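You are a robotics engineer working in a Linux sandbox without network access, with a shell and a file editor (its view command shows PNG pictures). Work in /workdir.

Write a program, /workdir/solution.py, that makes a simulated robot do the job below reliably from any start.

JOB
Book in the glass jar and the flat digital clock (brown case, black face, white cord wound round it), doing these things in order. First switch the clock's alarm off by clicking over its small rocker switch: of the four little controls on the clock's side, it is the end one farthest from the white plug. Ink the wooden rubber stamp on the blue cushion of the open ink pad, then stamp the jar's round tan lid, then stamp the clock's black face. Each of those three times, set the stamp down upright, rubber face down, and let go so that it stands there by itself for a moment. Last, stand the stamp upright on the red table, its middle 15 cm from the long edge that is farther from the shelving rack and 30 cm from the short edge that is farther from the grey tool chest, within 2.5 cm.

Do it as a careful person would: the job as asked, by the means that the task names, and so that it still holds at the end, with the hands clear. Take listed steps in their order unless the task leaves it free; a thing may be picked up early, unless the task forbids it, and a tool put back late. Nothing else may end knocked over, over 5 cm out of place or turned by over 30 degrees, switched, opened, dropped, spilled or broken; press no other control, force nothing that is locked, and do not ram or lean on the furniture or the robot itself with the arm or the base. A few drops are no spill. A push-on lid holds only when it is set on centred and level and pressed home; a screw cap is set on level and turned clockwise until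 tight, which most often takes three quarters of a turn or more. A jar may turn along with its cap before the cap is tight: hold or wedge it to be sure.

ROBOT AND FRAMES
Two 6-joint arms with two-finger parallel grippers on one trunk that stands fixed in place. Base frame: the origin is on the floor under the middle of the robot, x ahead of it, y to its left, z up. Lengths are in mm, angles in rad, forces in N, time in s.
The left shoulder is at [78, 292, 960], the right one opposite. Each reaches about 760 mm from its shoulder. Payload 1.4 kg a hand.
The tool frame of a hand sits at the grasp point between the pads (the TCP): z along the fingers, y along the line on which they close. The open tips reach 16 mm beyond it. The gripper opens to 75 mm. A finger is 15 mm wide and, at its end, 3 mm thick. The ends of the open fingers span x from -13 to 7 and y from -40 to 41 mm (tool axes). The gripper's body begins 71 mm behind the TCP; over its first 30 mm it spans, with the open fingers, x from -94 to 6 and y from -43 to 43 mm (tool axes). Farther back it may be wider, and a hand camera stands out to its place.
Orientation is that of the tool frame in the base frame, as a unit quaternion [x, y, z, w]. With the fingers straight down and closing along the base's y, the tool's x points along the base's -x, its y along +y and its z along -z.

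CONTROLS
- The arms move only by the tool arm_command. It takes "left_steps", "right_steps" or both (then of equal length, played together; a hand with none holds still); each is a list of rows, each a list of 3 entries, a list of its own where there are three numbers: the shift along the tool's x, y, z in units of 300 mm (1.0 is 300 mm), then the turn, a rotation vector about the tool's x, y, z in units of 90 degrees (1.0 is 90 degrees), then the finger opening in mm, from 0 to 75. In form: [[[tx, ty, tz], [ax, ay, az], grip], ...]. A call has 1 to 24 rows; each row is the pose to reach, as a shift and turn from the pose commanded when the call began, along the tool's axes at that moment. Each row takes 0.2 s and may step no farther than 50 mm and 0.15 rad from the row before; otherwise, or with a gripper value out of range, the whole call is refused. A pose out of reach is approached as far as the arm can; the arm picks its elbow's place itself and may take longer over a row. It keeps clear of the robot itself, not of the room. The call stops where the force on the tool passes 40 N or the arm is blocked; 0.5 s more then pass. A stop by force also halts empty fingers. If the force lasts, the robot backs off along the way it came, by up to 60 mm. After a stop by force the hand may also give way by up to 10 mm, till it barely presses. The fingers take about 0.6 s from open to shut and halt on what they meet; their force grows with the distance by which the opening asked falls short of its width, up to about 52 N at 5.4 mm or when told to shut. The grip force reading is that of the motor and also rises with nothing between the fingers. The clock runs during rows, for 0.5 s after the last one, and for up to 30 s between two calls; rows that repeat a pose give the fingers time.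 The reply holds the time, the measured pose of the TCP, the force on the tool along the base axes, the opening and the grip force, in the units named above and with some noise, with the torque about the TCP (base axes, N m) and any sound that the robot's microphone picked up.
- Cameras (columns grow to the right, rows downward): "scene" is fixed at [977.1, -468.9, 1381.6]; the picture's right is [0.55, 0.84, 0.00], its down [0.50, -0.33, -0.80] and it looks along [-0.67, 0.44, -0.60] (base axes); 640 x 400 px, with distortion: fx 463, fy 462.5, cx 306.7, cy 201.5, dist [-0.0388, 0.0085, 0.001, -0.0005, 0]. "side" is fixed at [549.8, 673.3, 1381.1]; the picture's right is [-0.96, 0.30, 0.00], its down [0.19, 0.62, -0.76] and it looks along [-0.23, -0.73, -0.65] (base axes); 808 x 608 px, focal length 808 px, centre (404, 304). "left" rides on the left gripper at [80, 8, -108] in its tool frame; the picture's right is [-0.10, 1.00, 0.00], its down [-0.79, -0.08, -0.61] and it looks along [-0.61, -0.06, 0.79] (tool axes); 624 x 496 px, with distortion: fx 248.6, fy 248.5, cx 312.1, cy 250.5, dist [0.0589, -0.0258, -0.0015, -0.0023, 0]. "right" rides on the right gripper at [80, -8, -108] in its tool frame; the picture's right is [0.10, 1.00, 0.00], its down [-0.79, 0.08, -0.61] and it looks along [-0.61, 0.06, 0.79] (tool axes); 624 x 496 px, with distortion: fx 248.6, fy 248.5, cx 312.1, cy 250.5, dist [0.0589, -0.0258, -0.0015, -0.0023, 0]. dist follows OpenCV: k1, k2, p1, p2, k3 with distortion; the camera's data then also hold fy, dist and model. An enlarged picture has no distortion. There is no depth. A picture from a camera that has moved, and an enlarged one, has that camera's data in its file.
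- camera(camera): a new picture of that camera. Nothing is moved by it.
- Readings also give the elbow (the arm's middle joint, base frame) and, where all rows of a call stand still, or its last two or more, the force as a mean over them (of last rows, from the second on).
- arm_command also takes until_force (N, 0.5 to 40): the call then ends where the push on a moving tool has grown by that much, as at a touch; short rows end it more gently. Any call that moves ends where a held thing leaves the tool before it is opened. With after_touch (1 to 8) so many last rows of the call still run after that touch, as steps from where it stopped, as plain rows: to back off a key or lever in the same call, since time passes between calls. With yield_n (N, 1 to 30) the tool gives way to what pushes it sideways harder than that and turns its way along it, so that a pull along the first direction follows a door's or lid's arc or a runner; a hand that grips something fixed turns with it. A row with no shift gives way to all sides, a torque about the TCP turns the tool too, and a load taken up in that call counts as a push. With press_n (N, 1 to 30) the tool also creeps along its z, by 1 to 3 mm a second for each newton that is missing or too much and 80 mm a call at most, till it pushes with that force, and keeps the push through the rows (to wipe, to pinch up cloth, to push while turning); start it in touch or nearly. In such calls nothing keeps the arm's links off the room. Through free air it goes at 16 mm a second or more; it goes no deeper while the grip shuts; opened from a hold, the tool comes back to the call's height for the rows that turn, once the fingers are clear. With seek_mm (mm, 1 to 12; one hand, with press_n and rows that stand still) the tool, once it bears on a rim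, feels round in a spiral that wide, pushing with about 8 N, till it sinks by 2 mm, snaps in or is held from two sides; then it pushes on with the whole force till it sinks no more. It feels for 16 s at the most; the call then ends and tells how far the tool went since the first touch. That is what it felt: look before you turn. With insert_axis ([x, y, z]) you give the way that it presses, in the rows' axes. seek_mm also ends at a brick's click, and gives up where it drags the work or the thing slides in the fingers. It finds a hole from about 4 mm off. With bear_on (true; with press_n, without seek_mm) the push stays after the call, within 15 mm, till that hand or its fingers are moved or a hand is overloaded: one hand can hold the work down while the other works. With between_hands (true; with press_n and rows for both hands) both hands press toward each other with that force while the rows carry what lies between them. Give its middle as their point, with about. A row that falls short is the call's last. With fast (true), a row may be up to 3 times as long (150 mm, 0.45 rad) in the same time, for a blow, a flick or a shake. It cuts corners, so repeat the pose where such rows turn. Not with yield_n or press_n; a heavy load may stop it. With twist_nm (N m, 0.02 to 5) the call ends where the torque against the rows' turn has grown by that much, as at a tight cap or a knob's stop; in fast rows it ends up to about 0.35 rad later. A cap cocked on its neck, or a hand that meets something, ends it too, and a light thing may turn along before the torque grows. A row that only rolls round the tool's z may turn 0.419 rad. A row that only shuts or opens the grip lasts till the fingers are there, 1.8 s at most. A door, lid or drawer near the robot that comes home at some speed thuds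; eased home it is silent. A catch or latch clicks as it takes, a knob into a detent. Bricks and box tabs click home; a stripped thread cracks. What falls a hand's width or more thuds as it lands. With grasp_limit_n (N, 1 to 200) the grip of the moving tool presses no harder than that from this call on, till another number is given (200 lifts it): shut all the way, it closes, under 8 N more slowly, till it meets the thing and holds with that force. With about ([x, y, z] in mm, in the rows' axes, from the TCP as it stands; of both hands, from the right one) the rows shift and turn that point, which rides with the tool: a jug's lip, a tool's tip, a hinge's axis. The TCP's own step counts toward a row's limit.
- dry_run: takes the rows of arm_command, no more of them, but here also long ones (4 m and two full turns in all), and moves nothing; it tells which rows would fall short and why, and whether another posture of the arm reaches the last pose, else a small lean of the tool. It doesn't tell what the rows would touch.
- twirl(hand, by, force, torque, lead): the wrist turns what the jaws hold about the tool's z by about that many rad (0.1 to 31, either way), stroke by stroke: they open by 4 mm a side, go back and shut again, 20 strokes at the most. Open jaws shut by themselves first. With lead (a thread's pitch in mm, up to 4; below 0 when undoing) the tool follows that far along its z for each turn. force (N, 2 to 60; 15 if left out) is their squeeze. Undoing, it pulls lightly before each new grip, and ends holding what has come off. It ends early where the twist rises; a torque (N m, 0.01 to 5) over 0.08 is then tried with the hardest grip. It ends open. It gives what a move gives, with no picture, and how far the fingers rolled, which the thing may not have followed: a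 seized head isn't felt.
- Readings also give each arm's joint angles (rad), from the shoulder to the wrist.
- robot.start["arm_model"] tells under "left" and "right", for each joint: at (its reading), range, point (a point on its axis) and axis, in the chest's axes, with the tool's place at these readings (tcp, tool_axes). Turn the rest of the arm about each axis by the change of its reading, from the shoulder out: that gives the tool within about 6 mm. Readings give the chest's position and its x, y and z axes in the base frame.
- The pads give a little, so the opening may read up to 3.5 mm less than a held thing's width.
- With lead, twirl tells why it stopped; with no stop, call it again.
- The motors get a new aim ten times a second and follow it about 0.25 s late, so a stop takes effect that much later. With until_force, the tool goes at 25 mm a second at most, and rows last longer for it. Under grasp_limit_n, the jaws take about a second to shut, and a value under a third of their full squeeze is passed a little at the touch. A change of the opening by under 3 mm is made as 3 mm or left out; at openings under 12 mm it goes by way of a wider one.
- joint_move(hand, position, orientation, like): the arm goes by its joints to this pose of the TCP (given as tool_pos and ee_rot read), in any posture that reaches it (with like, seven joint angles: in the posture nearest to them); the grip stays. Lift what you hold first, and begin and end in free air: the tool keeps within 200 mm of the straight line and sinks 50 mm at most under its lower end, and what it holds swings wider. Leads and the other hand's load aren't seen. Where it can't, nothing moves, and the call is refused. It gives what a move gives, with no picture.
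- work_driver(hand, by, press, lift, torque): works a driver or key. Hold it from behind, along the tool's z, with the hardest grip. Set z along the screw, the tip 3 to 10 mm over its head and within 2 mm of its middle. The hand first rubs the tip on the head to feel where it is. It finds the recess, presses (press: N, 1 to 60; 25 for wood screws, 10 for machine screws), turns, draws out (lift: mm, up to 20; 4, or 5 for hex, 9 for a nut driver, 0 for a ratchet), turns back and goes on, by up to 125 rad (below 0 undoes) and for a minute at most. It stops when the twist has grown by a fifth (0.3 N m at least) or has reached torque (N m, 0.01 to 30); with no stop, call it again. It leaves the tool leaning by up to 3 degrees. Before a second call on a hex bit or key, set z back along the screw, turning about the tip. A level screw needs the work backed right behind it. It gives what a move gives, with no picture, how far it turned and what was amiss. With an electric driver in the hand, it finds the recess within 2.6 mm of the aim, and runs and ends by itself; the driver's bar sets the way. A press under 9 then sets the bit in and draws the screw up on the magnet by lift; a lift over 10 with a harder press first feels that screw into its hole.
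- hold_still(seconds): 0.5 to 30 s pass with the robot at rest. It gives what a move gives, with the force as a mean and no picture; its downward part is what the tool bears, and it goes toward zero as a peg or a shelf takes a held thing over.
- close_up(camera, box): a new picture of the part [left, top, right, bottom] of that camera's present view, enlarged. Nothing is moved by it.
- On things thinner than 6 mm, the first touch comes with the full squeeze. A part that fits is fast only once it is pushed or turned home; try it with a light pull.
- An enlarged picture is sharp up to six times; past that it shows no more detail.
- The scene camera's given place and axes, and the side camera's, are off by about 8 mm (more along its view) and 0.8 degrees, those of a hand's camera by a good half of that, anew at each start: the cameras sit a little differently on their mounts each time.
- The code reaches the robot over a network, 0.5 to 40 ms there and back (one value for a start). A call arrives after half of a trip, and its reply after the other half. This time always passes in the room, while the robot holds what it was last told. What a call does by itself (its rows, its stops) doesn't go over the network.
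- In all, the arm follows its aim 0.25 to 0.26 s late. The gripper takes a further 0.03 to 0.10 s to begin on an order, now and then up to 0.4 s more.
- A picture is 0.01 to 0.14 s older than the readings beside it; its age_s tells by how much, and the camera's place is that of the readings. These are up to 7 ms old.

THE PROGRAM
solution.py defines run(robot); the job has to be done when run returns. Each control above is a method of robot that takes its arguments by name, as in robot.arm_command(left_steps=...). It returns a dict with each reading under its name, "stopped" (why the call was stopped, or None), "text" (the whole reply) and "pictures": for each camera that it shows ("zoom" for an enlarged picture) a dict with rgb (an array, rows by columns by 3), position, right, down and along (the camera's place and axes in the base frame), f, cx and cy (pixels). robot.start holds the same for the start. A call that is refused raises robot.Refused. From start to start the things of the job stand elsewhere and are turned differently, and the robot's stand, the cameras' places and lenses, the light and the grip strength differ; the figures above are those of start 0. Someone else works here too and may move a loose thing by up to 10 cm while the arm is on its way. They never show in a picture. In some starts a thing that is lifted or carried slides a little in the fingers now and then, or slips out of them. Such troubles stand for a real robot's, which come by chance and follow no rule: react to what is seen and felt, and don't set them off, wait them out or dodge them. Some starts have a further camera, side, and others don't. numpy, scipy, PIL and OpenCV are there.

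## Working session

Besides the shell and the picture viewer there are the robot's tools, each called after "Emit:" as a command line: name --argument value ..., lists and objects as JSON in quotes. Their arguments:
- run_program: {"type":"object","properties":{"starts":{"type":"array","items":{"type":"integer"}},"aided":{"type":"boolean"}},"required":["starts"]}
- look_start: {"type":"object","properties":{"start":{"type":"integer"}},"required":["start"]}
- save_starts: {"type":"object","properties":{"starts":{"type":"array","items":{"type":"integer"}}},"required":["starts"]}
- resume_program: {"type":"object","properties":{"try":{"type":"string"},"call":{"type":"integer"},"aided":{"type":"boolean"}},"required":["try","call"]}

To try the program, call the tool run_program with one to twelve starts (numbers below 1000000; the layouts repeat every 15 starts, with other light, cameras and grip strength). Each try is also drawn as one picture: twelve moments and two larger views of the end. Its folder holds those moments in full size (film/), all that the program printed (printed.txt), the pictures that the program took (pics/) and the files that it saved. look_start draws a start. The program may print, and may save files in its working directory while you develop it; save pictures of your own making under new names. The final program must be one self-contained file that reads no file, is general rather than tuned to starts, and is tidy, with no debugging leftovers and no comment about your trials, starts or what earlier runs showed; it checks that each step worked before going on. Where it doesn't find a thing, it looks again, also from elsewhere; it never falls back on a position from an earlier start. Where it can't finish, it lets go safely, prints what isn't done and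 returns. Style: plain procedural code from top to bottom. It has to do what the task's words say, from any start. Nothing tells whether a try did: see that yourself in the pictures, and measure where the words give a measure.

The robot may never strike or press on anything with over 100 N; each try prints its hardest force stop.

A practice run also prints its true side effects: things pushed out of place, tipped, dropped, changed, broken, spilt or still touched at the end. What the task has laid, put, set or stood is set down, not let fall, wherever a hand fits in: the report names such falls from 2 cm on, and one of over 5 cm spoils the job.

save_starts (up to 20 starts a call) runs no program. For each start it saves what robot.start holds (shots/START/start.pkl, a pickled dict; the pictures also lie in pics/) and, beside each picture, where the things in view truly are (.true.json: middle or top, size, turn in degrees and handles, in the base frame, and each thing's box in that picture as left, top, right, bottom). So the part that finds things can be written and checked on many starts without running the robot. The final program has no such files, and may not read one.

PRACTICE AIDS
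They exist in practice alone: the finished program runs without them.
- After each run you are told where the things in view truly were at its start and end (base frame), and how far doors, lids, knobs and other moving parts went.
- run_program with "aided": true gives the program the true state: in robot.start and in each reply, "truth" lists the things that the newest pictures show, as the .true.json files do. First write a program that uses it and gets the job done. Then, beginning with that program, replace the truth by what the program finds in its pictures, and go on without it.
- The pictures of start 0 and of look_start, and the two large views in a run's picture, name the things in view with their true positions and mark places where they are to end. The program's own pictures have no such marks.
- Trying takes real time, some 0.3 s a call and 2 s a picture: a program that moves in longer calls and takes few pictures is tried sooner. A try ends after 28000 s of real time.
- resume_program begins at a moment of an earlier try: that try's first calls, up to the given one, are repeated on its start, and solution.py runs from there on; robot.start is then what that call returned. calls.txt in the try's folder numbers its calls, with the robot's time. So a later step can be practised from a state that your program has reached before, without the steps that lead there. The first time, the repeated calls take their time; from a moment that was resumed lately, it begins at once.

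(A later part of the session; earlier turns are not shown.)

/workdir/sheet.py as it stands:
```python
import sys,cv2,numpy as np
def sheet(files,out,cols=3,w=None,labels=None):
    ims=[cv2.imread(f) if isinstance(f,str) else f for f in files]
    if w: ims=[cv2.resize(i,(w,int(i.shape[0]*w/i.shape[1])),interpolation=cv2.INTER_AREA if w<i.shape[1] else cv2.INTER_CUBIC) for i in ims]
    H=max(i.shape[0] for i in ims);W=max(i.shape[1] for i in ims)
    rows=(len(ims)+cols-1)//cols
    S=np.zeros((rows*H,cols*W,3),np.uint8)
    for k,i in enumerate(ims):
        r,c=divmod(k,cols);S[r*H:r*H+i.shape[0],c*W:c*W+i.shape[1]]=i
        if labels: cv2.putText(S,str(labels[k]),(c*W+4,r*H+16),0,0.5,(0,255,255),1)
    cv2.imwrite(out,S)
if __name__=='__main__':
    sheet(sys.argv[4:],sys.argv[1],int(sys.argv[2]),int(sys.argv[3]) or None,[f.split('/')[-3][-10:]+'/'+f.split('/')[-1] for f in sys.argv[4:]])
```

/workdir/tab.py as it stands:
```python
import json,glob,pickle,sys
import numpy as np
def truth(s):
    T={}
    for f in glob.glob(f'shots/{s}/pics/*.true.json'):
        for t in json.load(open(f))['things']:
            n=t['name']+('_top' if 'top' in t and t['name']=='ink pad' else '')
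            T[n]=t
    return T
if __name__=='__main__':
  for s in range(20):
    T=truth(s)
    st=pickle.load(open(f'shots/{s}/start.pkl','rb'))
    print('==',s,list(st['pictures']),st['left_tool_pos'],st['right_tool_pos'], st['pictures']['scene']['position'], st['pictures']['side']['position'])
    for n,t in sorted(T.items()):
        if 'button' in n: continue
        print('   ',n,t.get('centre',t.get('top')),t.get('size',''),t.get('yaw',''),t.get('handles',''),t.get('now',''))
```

View /workdir/v/a.png

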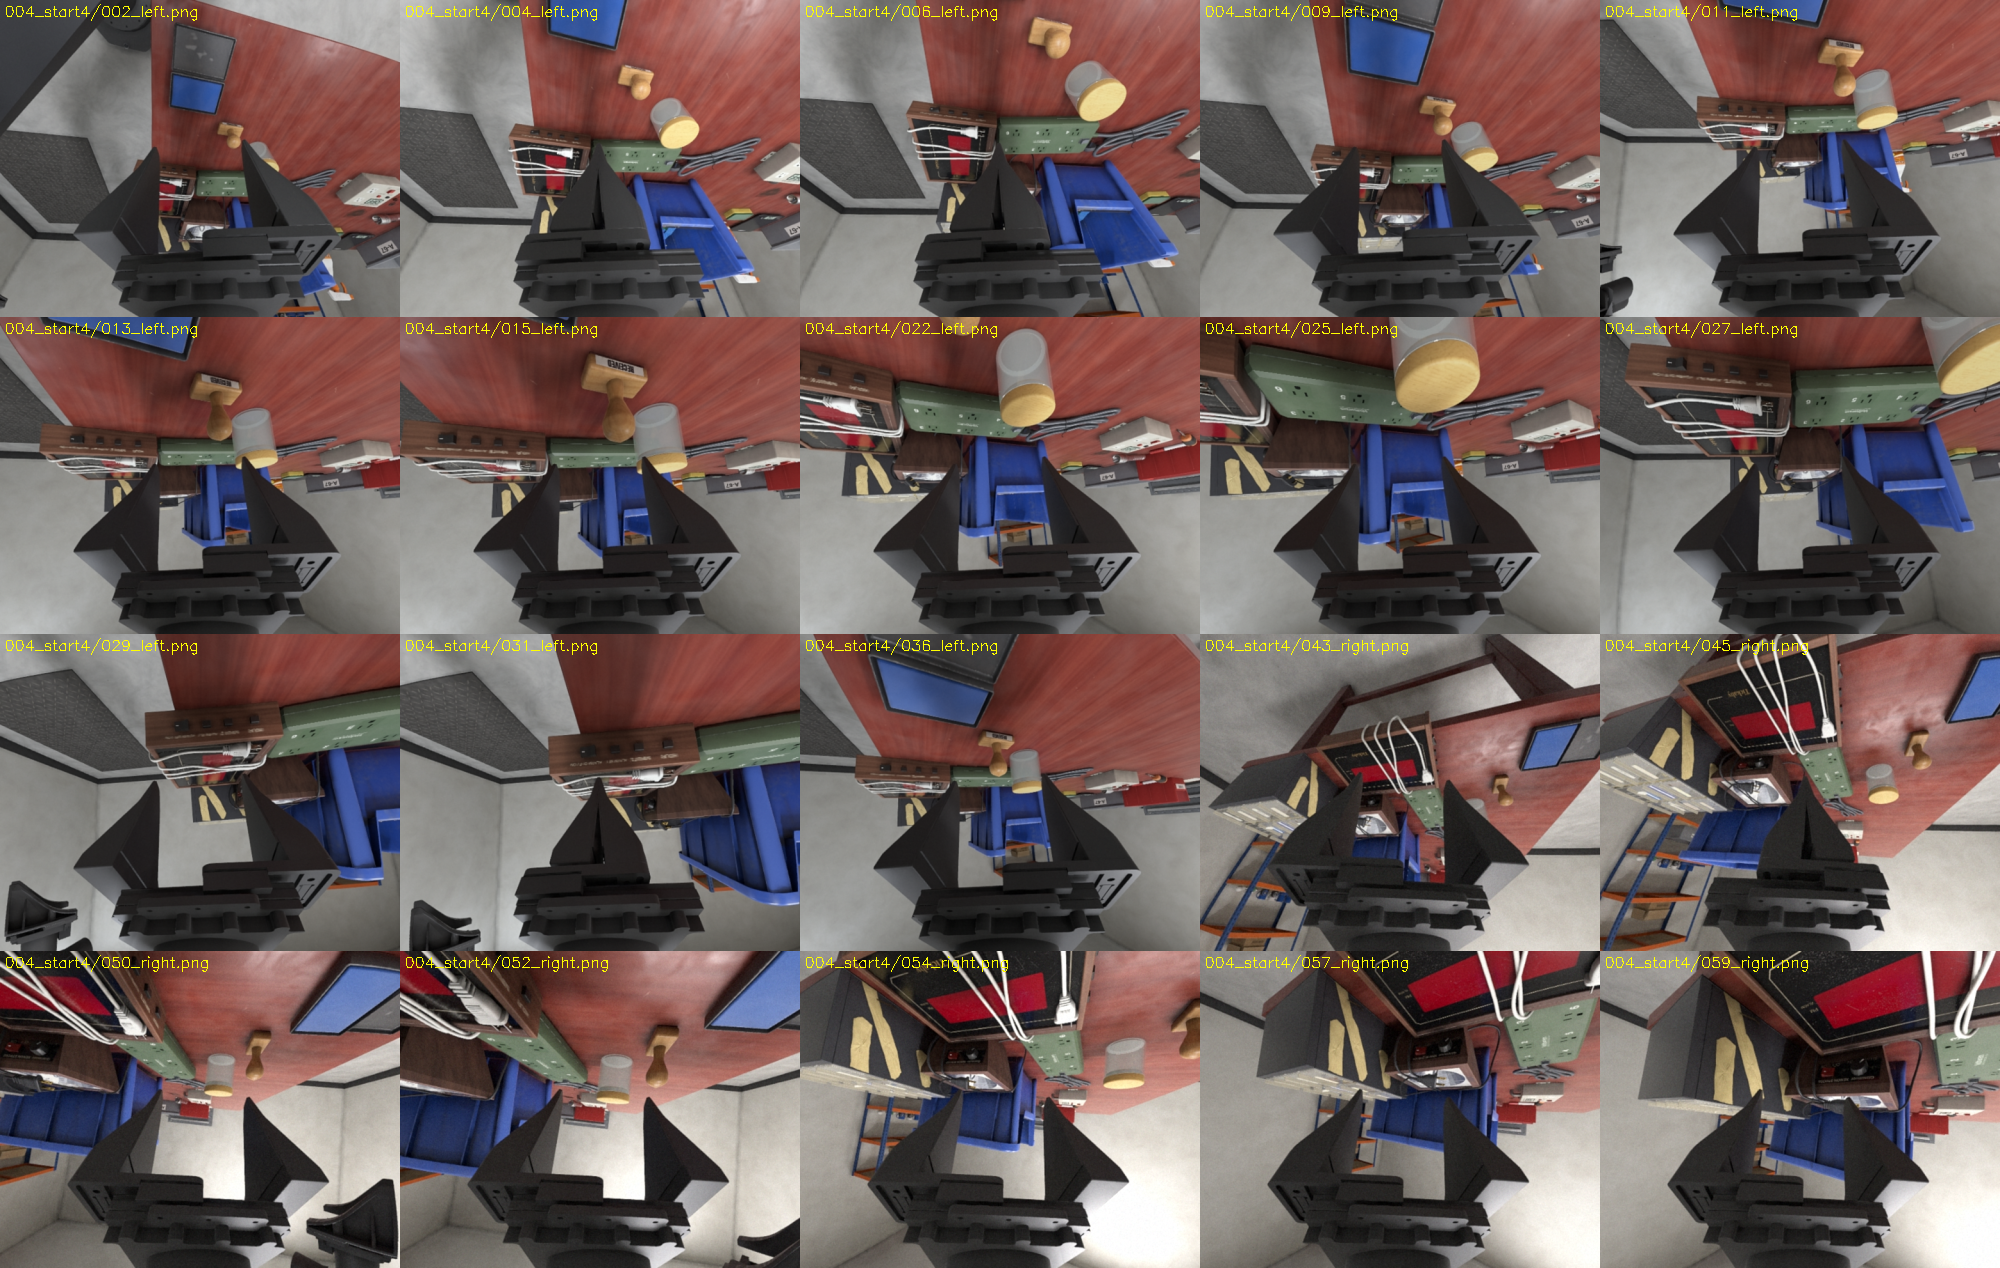

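```bash
cd /workdir; cat > cal.py <<'E'
import numpy as np,pickle,sys
from scipy.spatial.transform import Rotation as Rot
from scipy.optimize import least_squares
def rotv(v): return Rot.from_rotvec(v).as_matrix()
def project(p,Rc,C,X,dist=True):
    d=(X-C)@Rc; x=d[:,0]/d[:,2];y=d[:,1]/d[:,2]
    if dist and 'dist' in p:
        k1,k2,p1,p2,k3=p['dist'];r2=np.minimum(x*x+y*y,4);s=1+k1*r2+k2*r2*r2
        x,y=x*s+2*p1*x*y+p2*(r2+2*x*x),y*s+p1*(r2+2*y*y)+2*p2*x*y
    return np.c_[p['cx']+p['f']*x,p['cy']+p.get('fy',p['f'])*y],d[:,2]
def rz(a): return rotv([0,0,np.radians(a)])
def boxp(sx,sy,z0,z1): return np.array([[a*sx/2,b*sy/2,z] for a in(-1,1) for b in (-1,1) for z in (z0,z1)])
def cyl(r,z0,z1):
    a=np.linspace(0,2*np.pi,48);return np.array([[r*np.cos(t),r*np.sin(t),z] for t in a for z in (z0,z1)])
def model(t):
    n=t['name']
    if 'centre' not in t: return None
    c=np.array(t['centre'])
    if n=='lid': return c+cyl(34.5,-12.5,12.5)
    if n=='frosted glass jar': return c+cyl(34,-36,36)
    if n=='ink pad': return c+boxp(107,141,-8,6)@rz(t['yaw']).T
    if n.endswith('button') and 'strobe' not in n: return c+boxp(13,5,-4.5,4.5)@rz(-135).T
    if n=='alarm switch': return c+boxp(18,6,-6,6)@rz(-135).T
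    if n=='digital clock': return c+[1.5,-1.5,0]+boxp(170,241,-25,25)@rz(-135).T
    if n=='rubber stamp':
        s=np.random.RandomState(0).randn(300,3);s=16.5*s/np.linalg.norm(s,axis=1)[:,None]+[0,0,22.5]
        return c+np.r_[boxp(60,30,-38,-21)@rz(t['yaw']).T,s]
def fit(p,truth,dist=True):
    Rc=np.column_stack([p['right'],p['down'],p['along']]);C=p['position'];H,W=p['rgb'].shape[:2]
    obs=[(model(t),np.array(t['box'],float),t['name']) for t in truth if 'box' in t and model(t) is not None and t['name']!='digital clock']
    def f(x,prior=True):
        R=rotv(x[:3])@Rc;out=[]
        for X,b,n in obs:
            uv,z=project(p,R,C+x[3:],X,dist)
            e=np.r_[uv.min(0),uv.max(0)]-b
            ok=(b[0]>0)&(b[1]>0)&(b[2]<W-1)&(b[3]<H-1)
            out.append(e*ok)
        return np.r_[np.concatenate(out),x[:3]*1,x[3:]*0.02] if prior else out
    s=least_squares(f,np.zeros(6),loss='soft_l1',x_scale=[.01]*3+[3]*3)
    J=s.jac;sd=np.sqrt(np.diag(np.linalg.inv(J.T@J)))
    return s.x,sd,f(s.x,False),[o[2] for o in obs]
if __name__=='__main__':
  for d in sys.argv[1:]:
    st,log=pickle.load(open(d+'/log.pkl','rb'))
    print(d)
    for h,r,z in log:
        p=z['pictures'][h];tr=z['truth']
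        if isinstance(tr,dict): tr=tr.get(h,tr);tr=tr.get('things',tr) if isinstance(tr,dict) else tr
        x,sd,res,names=fit(p,tr)
        Rt=Rot.from_quat(r[h+'_ee_rot']).as_matrix();P=np.array(r[h+'_tool_pos'])
        dT=p['position']+x[3:]+rotv(x[:3])@(P-p['position'])-P
        rr=np.concatenate(res);rr=rr[rr!=0]
        if np.degrees(sd[:3]).max()<1.5: print(h[0],P.round(),'rot tool',np.degrees(Rt.T@x[:3]).round(1),'dTCP tool',(Rt.T@dT).round(0),'sd',np.degrees(sd[:3]).max().round(1),sd[3:].max().round(0),'rms',np.sqrt((rr**2).mean()).round(1),len(rr))
E
python3 - <<'E'
import pickle
st,log=pickle.load(open('runs/004_start4/log.pkl','rb'))
print(str(log[0][2]['truth'])[:300])
E
python3 cal.py runs/004_start0 runs/004_start4 runs/004_start12
```

```text
[{'name': 'rubber stamp', 'centre': [460.0, 177.0, 799.0], 'size': [62.0, 32.0, 78.0], 'yaw': -135.0, 'tilt': 0, 'foot_top_z': [760.0, 838.0], 'handles': [[460.0, 177.0, 821.0]]}, {'name': 'ink pad', 'top': [338.0, 154.0, 774.0], 'size': [96.0, 58.0], 'yaw': 45.0}, {'name': 'lid', 'centre': [573.0, 
runs/004_start0Traceback (most recent call last):
  File "/workdir/cal.py", line 49, in <module>
    x,sd,res,names=fit(p,tr)
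                   ~~~^^^^^^
  File "/workdir/cal.py", line 39, in fit
    s=least_squares(f,np.zeros(6),loss='soft_l1',x_scale=[.01]*3+[3]*3)
    return func(*args, **kwargs)
    vector_fun = VectorFunction(
        fun_wrapped,
    ...<6 lines>...
        workers=workers
    )
    self._update_fun()
    ~~~~~~~~~~~~~~~~^^
    self.f = self.fun_wrapped(xp_copy(self.x))
             ~~~~~~~~~~~~~~~~^^^^^^^^^^^^^^^^^
    return np.atleast_1d(self.fun(x))
                         ~~~~~~~~^^^
    return self.f(x, *self.args, **self.kwargs)
           ~~~~~~^^^^^^^^^^^^^^^^^^^^^^^^^^^^^^
  File "/workdir/cal.py", line 38, in f
    return np.r_[np.concatenate(out),x[:3]*1,x[3:]*0.02] if prior else out
                 ~~~~~~~~~~~~~~^^^^^
ValueError: need at least one array to concatenate
```

```bash
cd /workdir; ls runs/004_start4/pics | head -20; python3 - <<'E'
import pickle,json
from cal import *
st,log=pickle.load(open('runs/004_start4/log.pkl','rb'))
print(list(log[0][2]['pictures']['left']), log[0][2]['taken'])
for s in range(20):
    st=pickle.load(open(f'shots/{s}/start.pkl','rb'))
    for h in ('left','side','scene'):
        p=st['pictures'][h];tr=json.load(open(f'shots/{s}/pics/000_{h}.true.json'))['things']
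        x,sd,res,names=fit(p,tr)
        rr=np.concatenate(res);rr=rr[rr!=0]
        if h=='left' or s<3: print(s,h,np.degrees(x[:3]).round(1),x[3:].round(0),'sd',np.degrees(sd[:3]).max().round(1),sd[3:].max().round(0),'rms',np.sqrt((rr**2).mean()).round(1),len(rr))
E
```

```text
000_left.json
000_left.png
000_right.json
000_right.png
000_scene.json
000_scene.png
000_side.json
000_side.png
002_left.json
002_left.png
004_left.json
004_left.png
006_left.json
006_left.png
009_left.json
009_left.png
011_left.json
011_left.png
013_left.json
013_left.png
['position', 'right', 'down', 'along', 'f', 'cx', 'cy', 'fy', 'dist', 'model', 'age_s', 'rgb'] 
0 left [3.1 0.5 0.7] [1. 3. 2.] sd 1.2 9.0 rms 2.6 24
0 side [-0.  -0.3  0.1] [2. 1. 4.] sd 0.5 7.0 rms 4.2 32
0 scene [-0.8 -0.3  0.1] [-6.  1. -1.] sd 1.6 21.0 rms 2.3 16
1 left [ 0.2 -2.7 -1.5] [-3. -2. -6.] sd 1.1 7.0 rms 2.6 24
1 side [ 2.5  0.5 -1. ] [-10. -44. -28.] sd 1.3 24.0 rms 3.3 16
1 scene [ 0.8  0.2 -1.1] [-16. -12. -13.] sd 1.1 13.0 rms 4.1 16
2 left [ 3.2 -0.4 -4.5] [ 6.  8. -2.] sd 0.9 5.0 rms 2.7 20
2 side [0.1 0.1 0.2] [-6.  5.  2.] sd 0.5 10.0 rms 6.1 20
2 scene [ 0.6 -0.3 -1.7] [-16. -13. -16.] sd 1.4 37.0 rms 2.3 16
3 left [-2.5 -3.3  2. ] [ -4.  -8. -12.] sd 1.1 8.0 rms 3.5 24
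4 left [ 1.4 -0.  -0. ] [-4.  5. -9.] sd 0.8 5.0 rms 2.6 32
5 left [-1.  -5.3  0.2] [-29.  -5. -22.] sd 2.1 12.0 rms 3.8 20
6 left [ 0.4 -3.1  1. ] [ -1. -10. -11.] sd 1.1 7.0 rms 2.3 28
7 left [-1.5  3.1  2.3] [ 8. -4.  9.] sd 1.1 8.0 rms 2.6 24
8 left [-1.2 -4.9 -1.7] [-12.  -1. -18.] sd 1.3 8.0 rms 2.6 32
9 left [1.3 5.4 0.1] [8. 1. 4.] sd 1.1 7.0 rms 1.0 28
10 left [1.7 1.5 1.7] [ 1. -4. -6.] sd 1.0 6.0 rms 2.7 32
11 left [ 0.3 -3.2  2.2] [-13.  -9.   0.] sd 1.2 7.0 rms 2.4 28
12 left [ 0.6 -2.3  0.4] [-8.  2. -0.] sd 1.0 7.0 rms 2.5 24
13 left [ 0.6 -0.   2. ] [-2. -4. -1.] sd 0.9 6.0 rms 2.9 24
14 left [ 2.8  0.3 -2.2] [-5.  0.  4.] sd 2.5 14.0 rms 2.3 20
15 left [3.  1.6 0.2] [-3. -4.  7.] sd 1.2 7.0 rms 3.7 32
16 left [ 0.9 -2.4 -1.1] [-6. -5. -1.] sd 1.0 6.0 rms 2.0 24
17 left [ 2.5 -0.1 -4.7] [ -2.  17. -12.] sd 1.1 7.0 rms 2.7 28
18 left [-1.3 -3.1  2. ] [-12.  -8.  -2.] sd 1.1 9.0 rms 3.5 24
19 left [ 1.1  0.5 -0.7] [  4.   8. -15.] sd 1.0 6.0 rms 3.1 32
```

Emit:
save_starts --starts '[20,21,22,23,24,25,26,27,28,29,30,31,32,33,34,35,36,37,38,39]'

```text
shots/20: start.pkl, pics/000_scene.true.json, pics/000_right.true.json, pics/000_left.true.json, pics/000_side.true.json
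shots/21: start.pkl, pics/000_scene.true.json, pics/000_right.true.json, pics/000_left.true.json, pics/000_side.true.json
shots/22: start.pkl, pics/000_scene.true.json, pics/000_right.true.json, pics/000_left.true.json, pics/000_side.true.json
shots/23: start.pkl, pics/000_scene.true.json, pics/000_right.true.json, pics/000_left.true.json, pics/000_side.true.json
shots/24: start.pkl, pics/000_scene.true.json, pics/000_right.true.json, pics/000_left.true.json, pics/000_side.true.json
shots/25: start.pkl, pics/000_scene.true.json, pics/000_right.true.json, pics/000_left.true.json, pics/000_side.true.json
shots/26: start.pkl, pics/000_scene.true.json, pics/000_right.true.json, pics/000_left.true.json, pics/000_side.true.json
shots/27: start.pkl, pics/000_scene.true.json, pics/000_right.true.json, pics/000_left.true.json, pics/000_side.true.json
shots/28: start.pkl, pics/000_scene.true.json, pics/000_right.true.json, pics/000_left.true.json, pics/000_side.true.json
shots/29: start.pkl, pics/000_scene.true.json, pics/000_right.true.json, pics/000_left.true.json, pics/000_side.true.json
shots/30: start.pkl, pics/000_scene.true.json, pics/000_right.true.json, pics/000_left.true.json, pics/000_side.true.json
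shots/31: start.pkl, pics/000_scene.true.json, pics/000_right.true.json, pics/000_left.true.json, pics/000_side.true.json
shots/32: start.pkl, pics/000_scene.true.json, pics/000_right.true.json, pics/000_left.true.json, pics/000_side.true.json
shots/33: start.pkl, pics/000_scene.true.json, pics/000_right.true.json, pics/000_left.true.json, pics/000_side.true.json
shots/34: start.pkl, pics/000_scene.true.json, pics/000_right.true.json, pics/000_left.true.json, pics/000_side.true.json
shots/35: start.pkl, pics/000_scene.true.json, pics/000_right.true.json, pics/000_left.true.json, pics/000_side.true.json
shots/36: start.pkl, pics/000_scene.true.json, pics/000_right.true.json, pics/000_left.true.json, pics/000_side.true.json
shots/37: start.pkl, pics/000_scene.true.json, pics/000_right.true.json, pics/000_left.true.json, pics/000_side.true.json
shots/38: start.pkl, pics/000_scene.true.json, pics/000_right.true.json, pics/000_left.true.json, pics/000_side.true.json
shots/39: start.pkl, pics/000_scene.true.json, pics/000_right.true.json, pics/000_left.true.json, pics/000_side.true.json
```

Emit:
save_starts --starts '[40,41,42,43,44,45,46,47,48,49,50,51,52,53,54,55,56,57,58,59]'

```text
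shots/40: start.pkl, pics/000_scene.true.json, pics/000_right.true.json, pics/000_left.true.json, pics/000_side.true.json
shots/41: start.pkl, pics/000_scene.true.json, pics/000_right.true.json, pics/000_left.true.json, pics/000_side.true.json
shots/42: start.pkl, pics/000_scene.true.json, pics/000_right.true.json, pics/000_left.true.json, pics/000_side.true.json
shots/43: start.pkl, pics/000_scene.true.json, pics/000_right.true.json, pics/000_left.true.json, pics/000_side.true.json
shots/44: start.pkl, pics/000_scene.true.json, pics/000_right.true.json, pics/000_left.true.json, pics/000_side.true.json
shots/45: start.pkl, pics/000_scene.true.json, pics/000_right.true.json, pics/000_left.true.json, pics/000_side.true.json
shots/46: start.pkl, pics/000_scene.true.json, pics/000_right.true.json, pics/000_left.true.json, pics/000_side.true.json
shots/47: start.pkl, pics/000_scene.true.json, pics/000_right.true.json, pics/000_left.true.json, pics/000_side.true.json
shots/48: start.pkl, pics/000_scene.true.json, pics/000_right.true.json, pics/000_left.true.json, pics/000_side.true.json
shots/49: start.pkl, pics/000_scene.true.json, pics/000_right.true.json, pics/000_left.true.json, pics/000_side.true.json
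shots/50: start.pkl, pics/000_scene.true.json, pics/000_right.true.json, pics/000_left.true.json, pics/000_side.true.json
shots/51: start.pkl, pics/000_scene.true.json, pics/000_right.true.json, pics/000_left.true.json, pics/000_side.true.json
shots/52: start.pkl, pics/000_scene.true.json, pics/000_right.true.json, pics/000_left.true.json, pics/000_side.true.json
shots/53: start.pkl, pics/000_scene.true.json, pics/000_right.true.json, pics/000_left.true.json, pics/000_side.true.json
shots/54: start.pkl, pics/000_scene.true.json, pics/000_right.true.json, pics/000_left.true.json, pics/000_side.true.json
shots/55: start.pkl, pics/000_scene.true.json, pics/000_right.true.json, pics/000_left.true.json, pics/000_side.true.json
shots/56: start.pkl, pics/000_scene.true.json, pics/000_right.true.json, pics/000_left.true.json, pics/000_side.true.json
shots/57: start.pkl, pics/000_scene.true.json, pics/000_right.true.json, pics/000_left.true.json, pics/000_side.true.json
shots/58: start.pkl, pics/000_scene.true.json, pics/000_right.true.json, pics/000_left.true.json, pics/000_side.true.json
shots/59: start.pkl, pics/000_scene.true.json, pics/000_right.true.json, pics/000_left.true.json, pics/000_side.true.json
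```

```bash
cd /workdir; cat > col.py <<'E'
import pickle,json,cv2
from cal import *
from tab import truth
rows={}
for s in range(60):
    st=pickle.load(open(f'shots/{s}/start.pkl','rb'));T=truth(s)
    if 'side' not in st['pictures']: print('no side',s)
    if T['digital clock']['yaw']!=-135 or T['red table']['top'][2]!=760 or T['rubber stamp']['size']!=[62,32,78] or T['alarm switch']['now']!=12: print('odd',s)
    for h in ('left',):
        p=st['pictures'][h];tr=json.load(open(f'shots/{s}/pics/000_{h}.true.json'))['things']
        x,sd,res,names=fit(p,tr)
        Rc=rotv(x[:3])@np.column_stack([p['right'],p['down'],p['along']]);C=p['position']+x[3:]
        st_=np.array(T['rubber stamp']['centre'])
        pts={'knob':st_+[0,0,22],'lid':np.array(T['lid']['centre'])+[0,0,13],'pad':np.array(T['ink pad_top']['top']),'table':st_+[-20,70,-39],'table2':st_+[-10,-70,-39],'side':np.array(T['alarm switch']['centre'])+[-15,-18,0],'floor':np.array([300,500,0])}
        im=cv2.blur(p['rgb'],(3,3))
        for n,X in pts.items():
            uv,_=project(p,Rc,C,X[None]);u,v=uv[0].round().astype(int)
            if 0<=u<624 and 0<=v<496: rows.setdefault(n,[]).append(im[v,u])
S=[]
for n,L in rows.items():
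    L=np.array(L,np.uint8);hsv=cv2.cvtColor(L[None].astype(np.float32)/255,cv2.COLOR_RGB2HSV)[0]
    hsv[:,0]=(hsv[:,0]+60)%360-60
    print(n,len(L),[np.percentile(hsv[:,k],[0,5,25,50,75,95,100]).round(2 if k else 0).tolist() for k in range(3)])
E
python3 col.py; python3 sheet.py v/a.png 6 312 $(for s in $(seq 20 49); do echo shots/$s/pics/000_left.png; done)
```

```text
Traceback (most recent call last):
  File "/workdir/col.py", line 8, in <module>
    if T['digital clock']['yaw']!=-135 or T['red table']['top'][2]!=760 or T['rubber stamp']['size']!=[62,32,78] or T['alarm switch']['now']!=12: print('odd',s)
                                          ~^^^^^^^^^^^^^
KeyError: 'red table'
```

View /workdir/v/a.png

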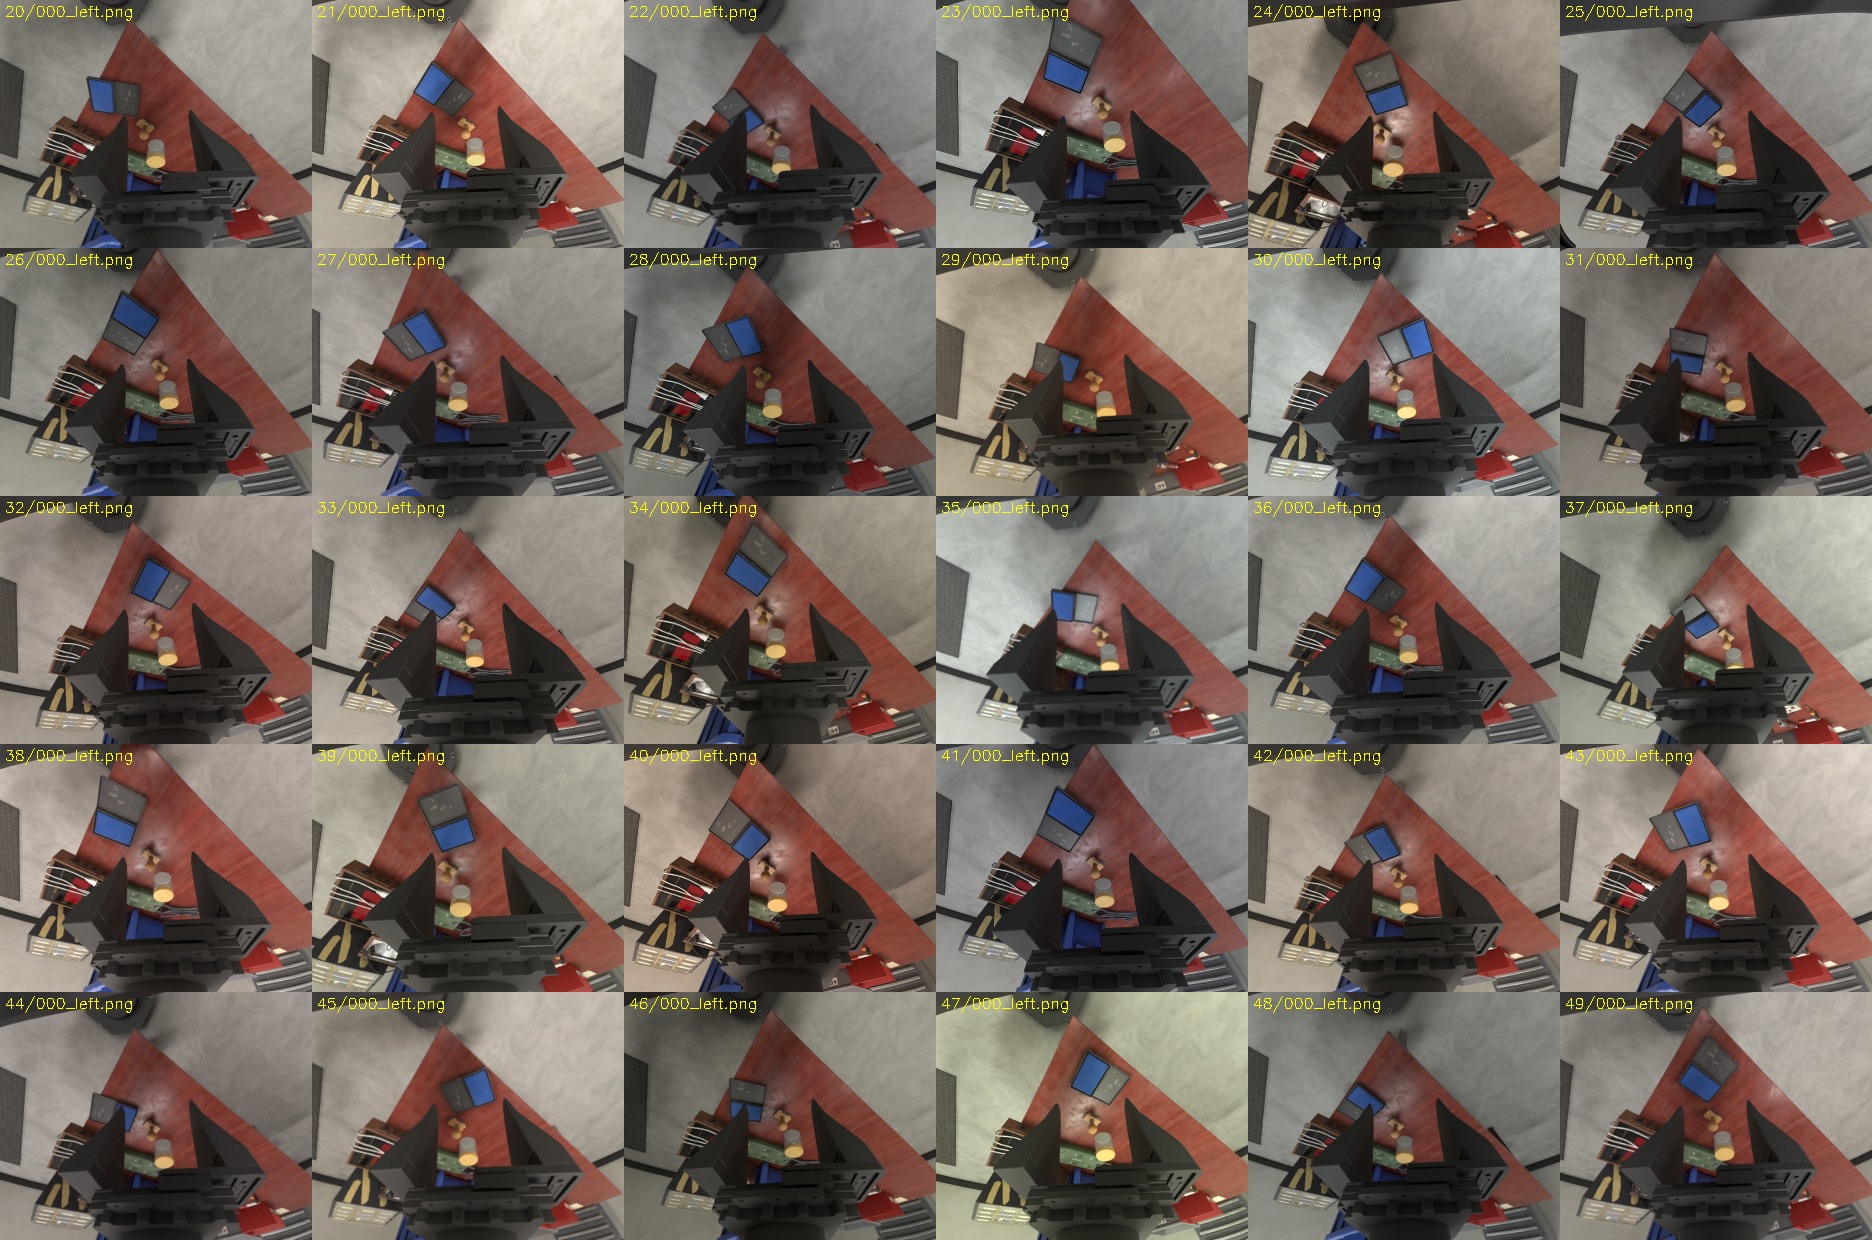

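```bash
cd /workdir; python3 - <<'E'
s=open('col.py').read()
s=s.replace("or T['red table']['top'][2]!=760 ","")
s=s.replace("im=cv2.blur(p['rgb'],(3,3))","""im=cv2.blur(p['rgb'],(3,3)).astype(float)
        px=im[::4,::4].reshape(-1,3);g=np.ones(3)
        for lim in (0.35,0.2,0.12):
            q=px*g;k=(np.ptp(q,axis=1)<lim*q.max(1))&(px.max(1)<245)&(px.max(1)>70);m=np.median(px[k]/px[k].mean(1,keepdims=True),0);g=1/m
        im=np.clip(im*g,0,255)""")
open('col.py','w').write(s)
E
python3 col.py; python3 - <<'E'
import pickle,numpy as np
for s in (0,1,2,3,15,16):
    st=pickle.load(open(f'/workdir/shots/{s}/start.pkl','rb'))
    from scipy.spatial.transform import Rotation as Rot
    for h in ('left','right'):
        p=st['pictures'][h];R=Rot.from_quat(st[h+'_ee_rot']).as_matrix()
        print(s,h,p['f'],p['cx'],p['cy'],p['dist'],(R.T@(p['position']-st[h+'_tool_pos'])).round(1),(R.T@p['along']).round(3),p['rgb'].shape)
E
```

```text
0 left 248.6 312.1 250.5 [ 0.0589 -0.0258 -0.0015 -0.0023  0.    ] [  79.5    7.  -107.3] [-0.609 -0.061  0.791] (496, 624, 3)
0 right 248.6 312.1 250.5 [ 0.0589 -0.0258 -0.0015 -0.0023  0.    ] [  79.    -8.8 -107.7] [-0.608  0.057  0.792] (496, 624, 3)
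1 left 248.6 312.1 250.5 [ 0.0589 -0.0258 -0.0015 -0.0023  0.    ] [  80.1    7.4 -107.6] [-0.609 -0.058  0.791] (496, 624, 3)
1 right 248.6 312.1 250.5 [ 0.0589 -0.0258 -0.0015 -0.0023  0.    ] [  80.4   -9.3 -107.8] [-0.609  0.061  0.791] (496, 624, 3)
2 left 248.6 312.1 250.5 [ 0.0589 -0.0258 -0.0015 -0.0023  0.    ] [  80.     8.  -107.5] [-0.608 -0.061  0.791] (496, 624, 3)
2 right 248.6 312.1 250.5 [ 0.0589 -0.0258 -0.0015 -0.0023  0.    ] [  80.5   -7.8 -107.6] [-0.61   0.057  0.791] (496, 624, 3)
3 left 248.6 312.1 250.5 [ 0.0589 -0.0258 -0.0015 -0.0023  0.    ] [  80.     7.9 -107.4] [-0.608 -0.06   0.792] (496, 624, 3)
3 right 248.6 312.1 250.5 [ 0.0589 -0.0258 -0.0015 -0.0023  0.    ] [  81.    -7.8 -107.4] [-0.608  0.061  0.792] (496, 624, 3)
15 left 248.6 312.1 250.5 [ 0.0589 -0.0258 -0.0015 -0.0023  0.    ] [  79.9    8.  -107.6] [-0.61  -0.062  0.79 ] (496, 624, 3)
15 right 248.6 312.1 250.5 [ 0.0589 -0.0258 -0.0015 -0.0023  0.    ] [  80.3   -9.  -107.9] [-0.61  0.06  0.79] (496, 624, 3)
16 left 248.6 312.1 250.5 [ 0.0589 -0.0258 -0.0015 -0.0023  0.    ] [  80.2    7.8 -107.4] [-0.61  -0.057  0.79 ] (496, 624, 3)
16 right 248.6 312.1 250.5 [ 0.0589 -0.0258 -0.0015 -0.0023  0.    ] [  80.3   -7.1 -107.8] [-0.609  0.061  0.791] (496, 624, 3)Traceback (most recent call last):
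  File "/workdir/col.py", line 8, in <module>
    if T['digital clock']['yaw']!=-135 or T['rubber stamp']['size']!=[62,32,78] or T['alarm switch']['now']!=12: print('odd',s)
                                                                                   ~^^^^^^^^^^^^^^^^
KeyError: 'alarm switch'
```

```bash
cd /workdir; python3 - <<'E'
s=open('tab.py').read()
s=s.replace("    return T\n","""    if s>=15:
        for k,v in truth(s%15).items(): T.setdefault(k,v)
    return T
""")
open('tab.py','w').write(s)
E
python3 col.py
```

```text
knob 60 [[12.0, 28.0, 28.0, 29.0, 30.0, 31.0, 32.0], [0.13, 0.38, 0.42, 0.44, 0.45, 0.47, 0.51], [0.15, 0.42, 0.54, 0.59, 0.67, 0.79, 0.86]]
lid 60 [[33.0, 39.0, 40.0, 40.0, 43.0, 48.0, 120.0], [0.03, 0.29, 0.38, 0.41, 0.42, 0.47, 0.48], [0.11, 0.7, 0.81, 0.84, 0.89, 0.97, 1.0]]
pad 60 [[9.0, 210.0, 221.0, 222.0, 222.0, 223.0, 246.0], [0.12, 0.23, 0.63, 0.65, 0.66, 0.67, 0.68], [0.15, 0.19, 0.49, 0.56, 0.59, 0.68, 0.73]]
table 60 [[-13.0, -9.0, 1.0, 4.0, 6.0, 7.0, 8.0], [0.1, 0.17, 0.3, 0.41, 0.47, 0.54, 0.56], [0.29, 0.36, 0.46, 0.5, 0.56, 0.61, 0.71]]
table2 60 [[-60.0, -47.0, -13.0, 0.0, 7.0, 68.0, 277.0], [0.02, 0.05, 0.1, 0.15, 0.32, 0.59, 0.6], [0.11, 0.14, 0.3, 0.47, 0.59, 0.73, 0.75]]
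side 60 [[16.0, 17.0, 18.0, 19.0, 20.0, 21.0, 22.0], [0.41, 0.44, 0.45, 0.46, 0.48, 0.49, 0.49], [0.21, 0.22, 0.26, 0.29, 0.32, 0.36, 0.41]]
floor 60 [[-60.0, -60.0, 0.0, 180.0, 240.0, 241.0, 270.0], [0.0, 0.0, 0.01, 0.01, 0.01, 0.01, 0.02], [0.43, 0.49, 0.54, 0.59, 0.65, 0.75, 0.84]]
```

```bash
cd /workdir; cat > rect.py <<'E'
import json,cv2,numpy as np
from cal import project,rz
def load(f):
    p=json.load(open(f.replace('.png','.json')));p={k:(np.array(v) if isinstance(v,list) else v) for k,v in p.items()};p['bgr']=cv2.imread(f)
    p['R']=np.column_stack([p['right'],p['down'],p['along']]);return p
def rectify(p,O,a,b,ra,rb,s,grid=10):
    A,B=np.meshgrid(np.arange(ra[0],ra[1],1/s),np.arange(rb[0],rb[1],1/s))
    X=np.array(O)+A.reshape(-1,1)*np.array(a)+B.reshape(-1,1)*np.array(b)
    uv,_=project(p,p['R'],p['position'],X);uv=uv.reshape(*A.shape,2).astype(np.float32)
    im=cv2.remap(p['bgr'],uv[...,0],uv[...,1],cv2.INTER_CUBIC)
    for x in range(int(np.ceil(ra[0]/grid))*grid,int(ra[1]),grid):
        c=int((x-ra[0])*s);cv2.line(im,(c,0),(c,8),(0,255,255));
        if x%(2*grid)==0: cv2.putText(im,str(x),(c-8,20),0,.4,(0,255,255))
        for y in range(int(np.ceil(rb[0]/grid))*grid,int(rb[1]),grid):
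            r=int((y-rb[0])*s);im[max(r-1,0):r+1,max(c-1,0):c+1]=(0,255,0)
            if y%(2*grid)==0: cv2.putText(im,str(y),(0,r+4),0,.4,(0,255,255))
    return im
if __name__=='__main__':
    from sheet import sheet
    U=np.array([.7071,.7071,0]);V=np.array([.7071,-.7071,0]);Z=np.array([0,0,1.])
    p=load('runs/002_start0/pics/003_zoom.png')
    a=rectify(p,[586,-161,807],V,-U,(-145,145),(-105,105),3.2)
    p=load('runs/002_start0/pics/001_zoom.png')
    b=rectify(p,np.array([586,-161,785])-118*V,-U,-Z,(-100,100),(-35,35),4.6)
    p=load('runs/002_start0/pics/002_zoom.png')
    d=p['along'];c=rectify(p,[495,142,778],U,V,(-60,60),(-40,40),4.5)
    im=np.zeros((700,1860,3),np.uint8);im[:a.shape[0],:a.shape[1]]=a;im[:b.shape[0],935:935+b.shape[1]]=b;im[335:335+c.shape[0],935:935+c.shape[1]]=c
    cv2.imwrite('v/a.png',im)
E
python3 rect.py
```

```text
(no output)
```

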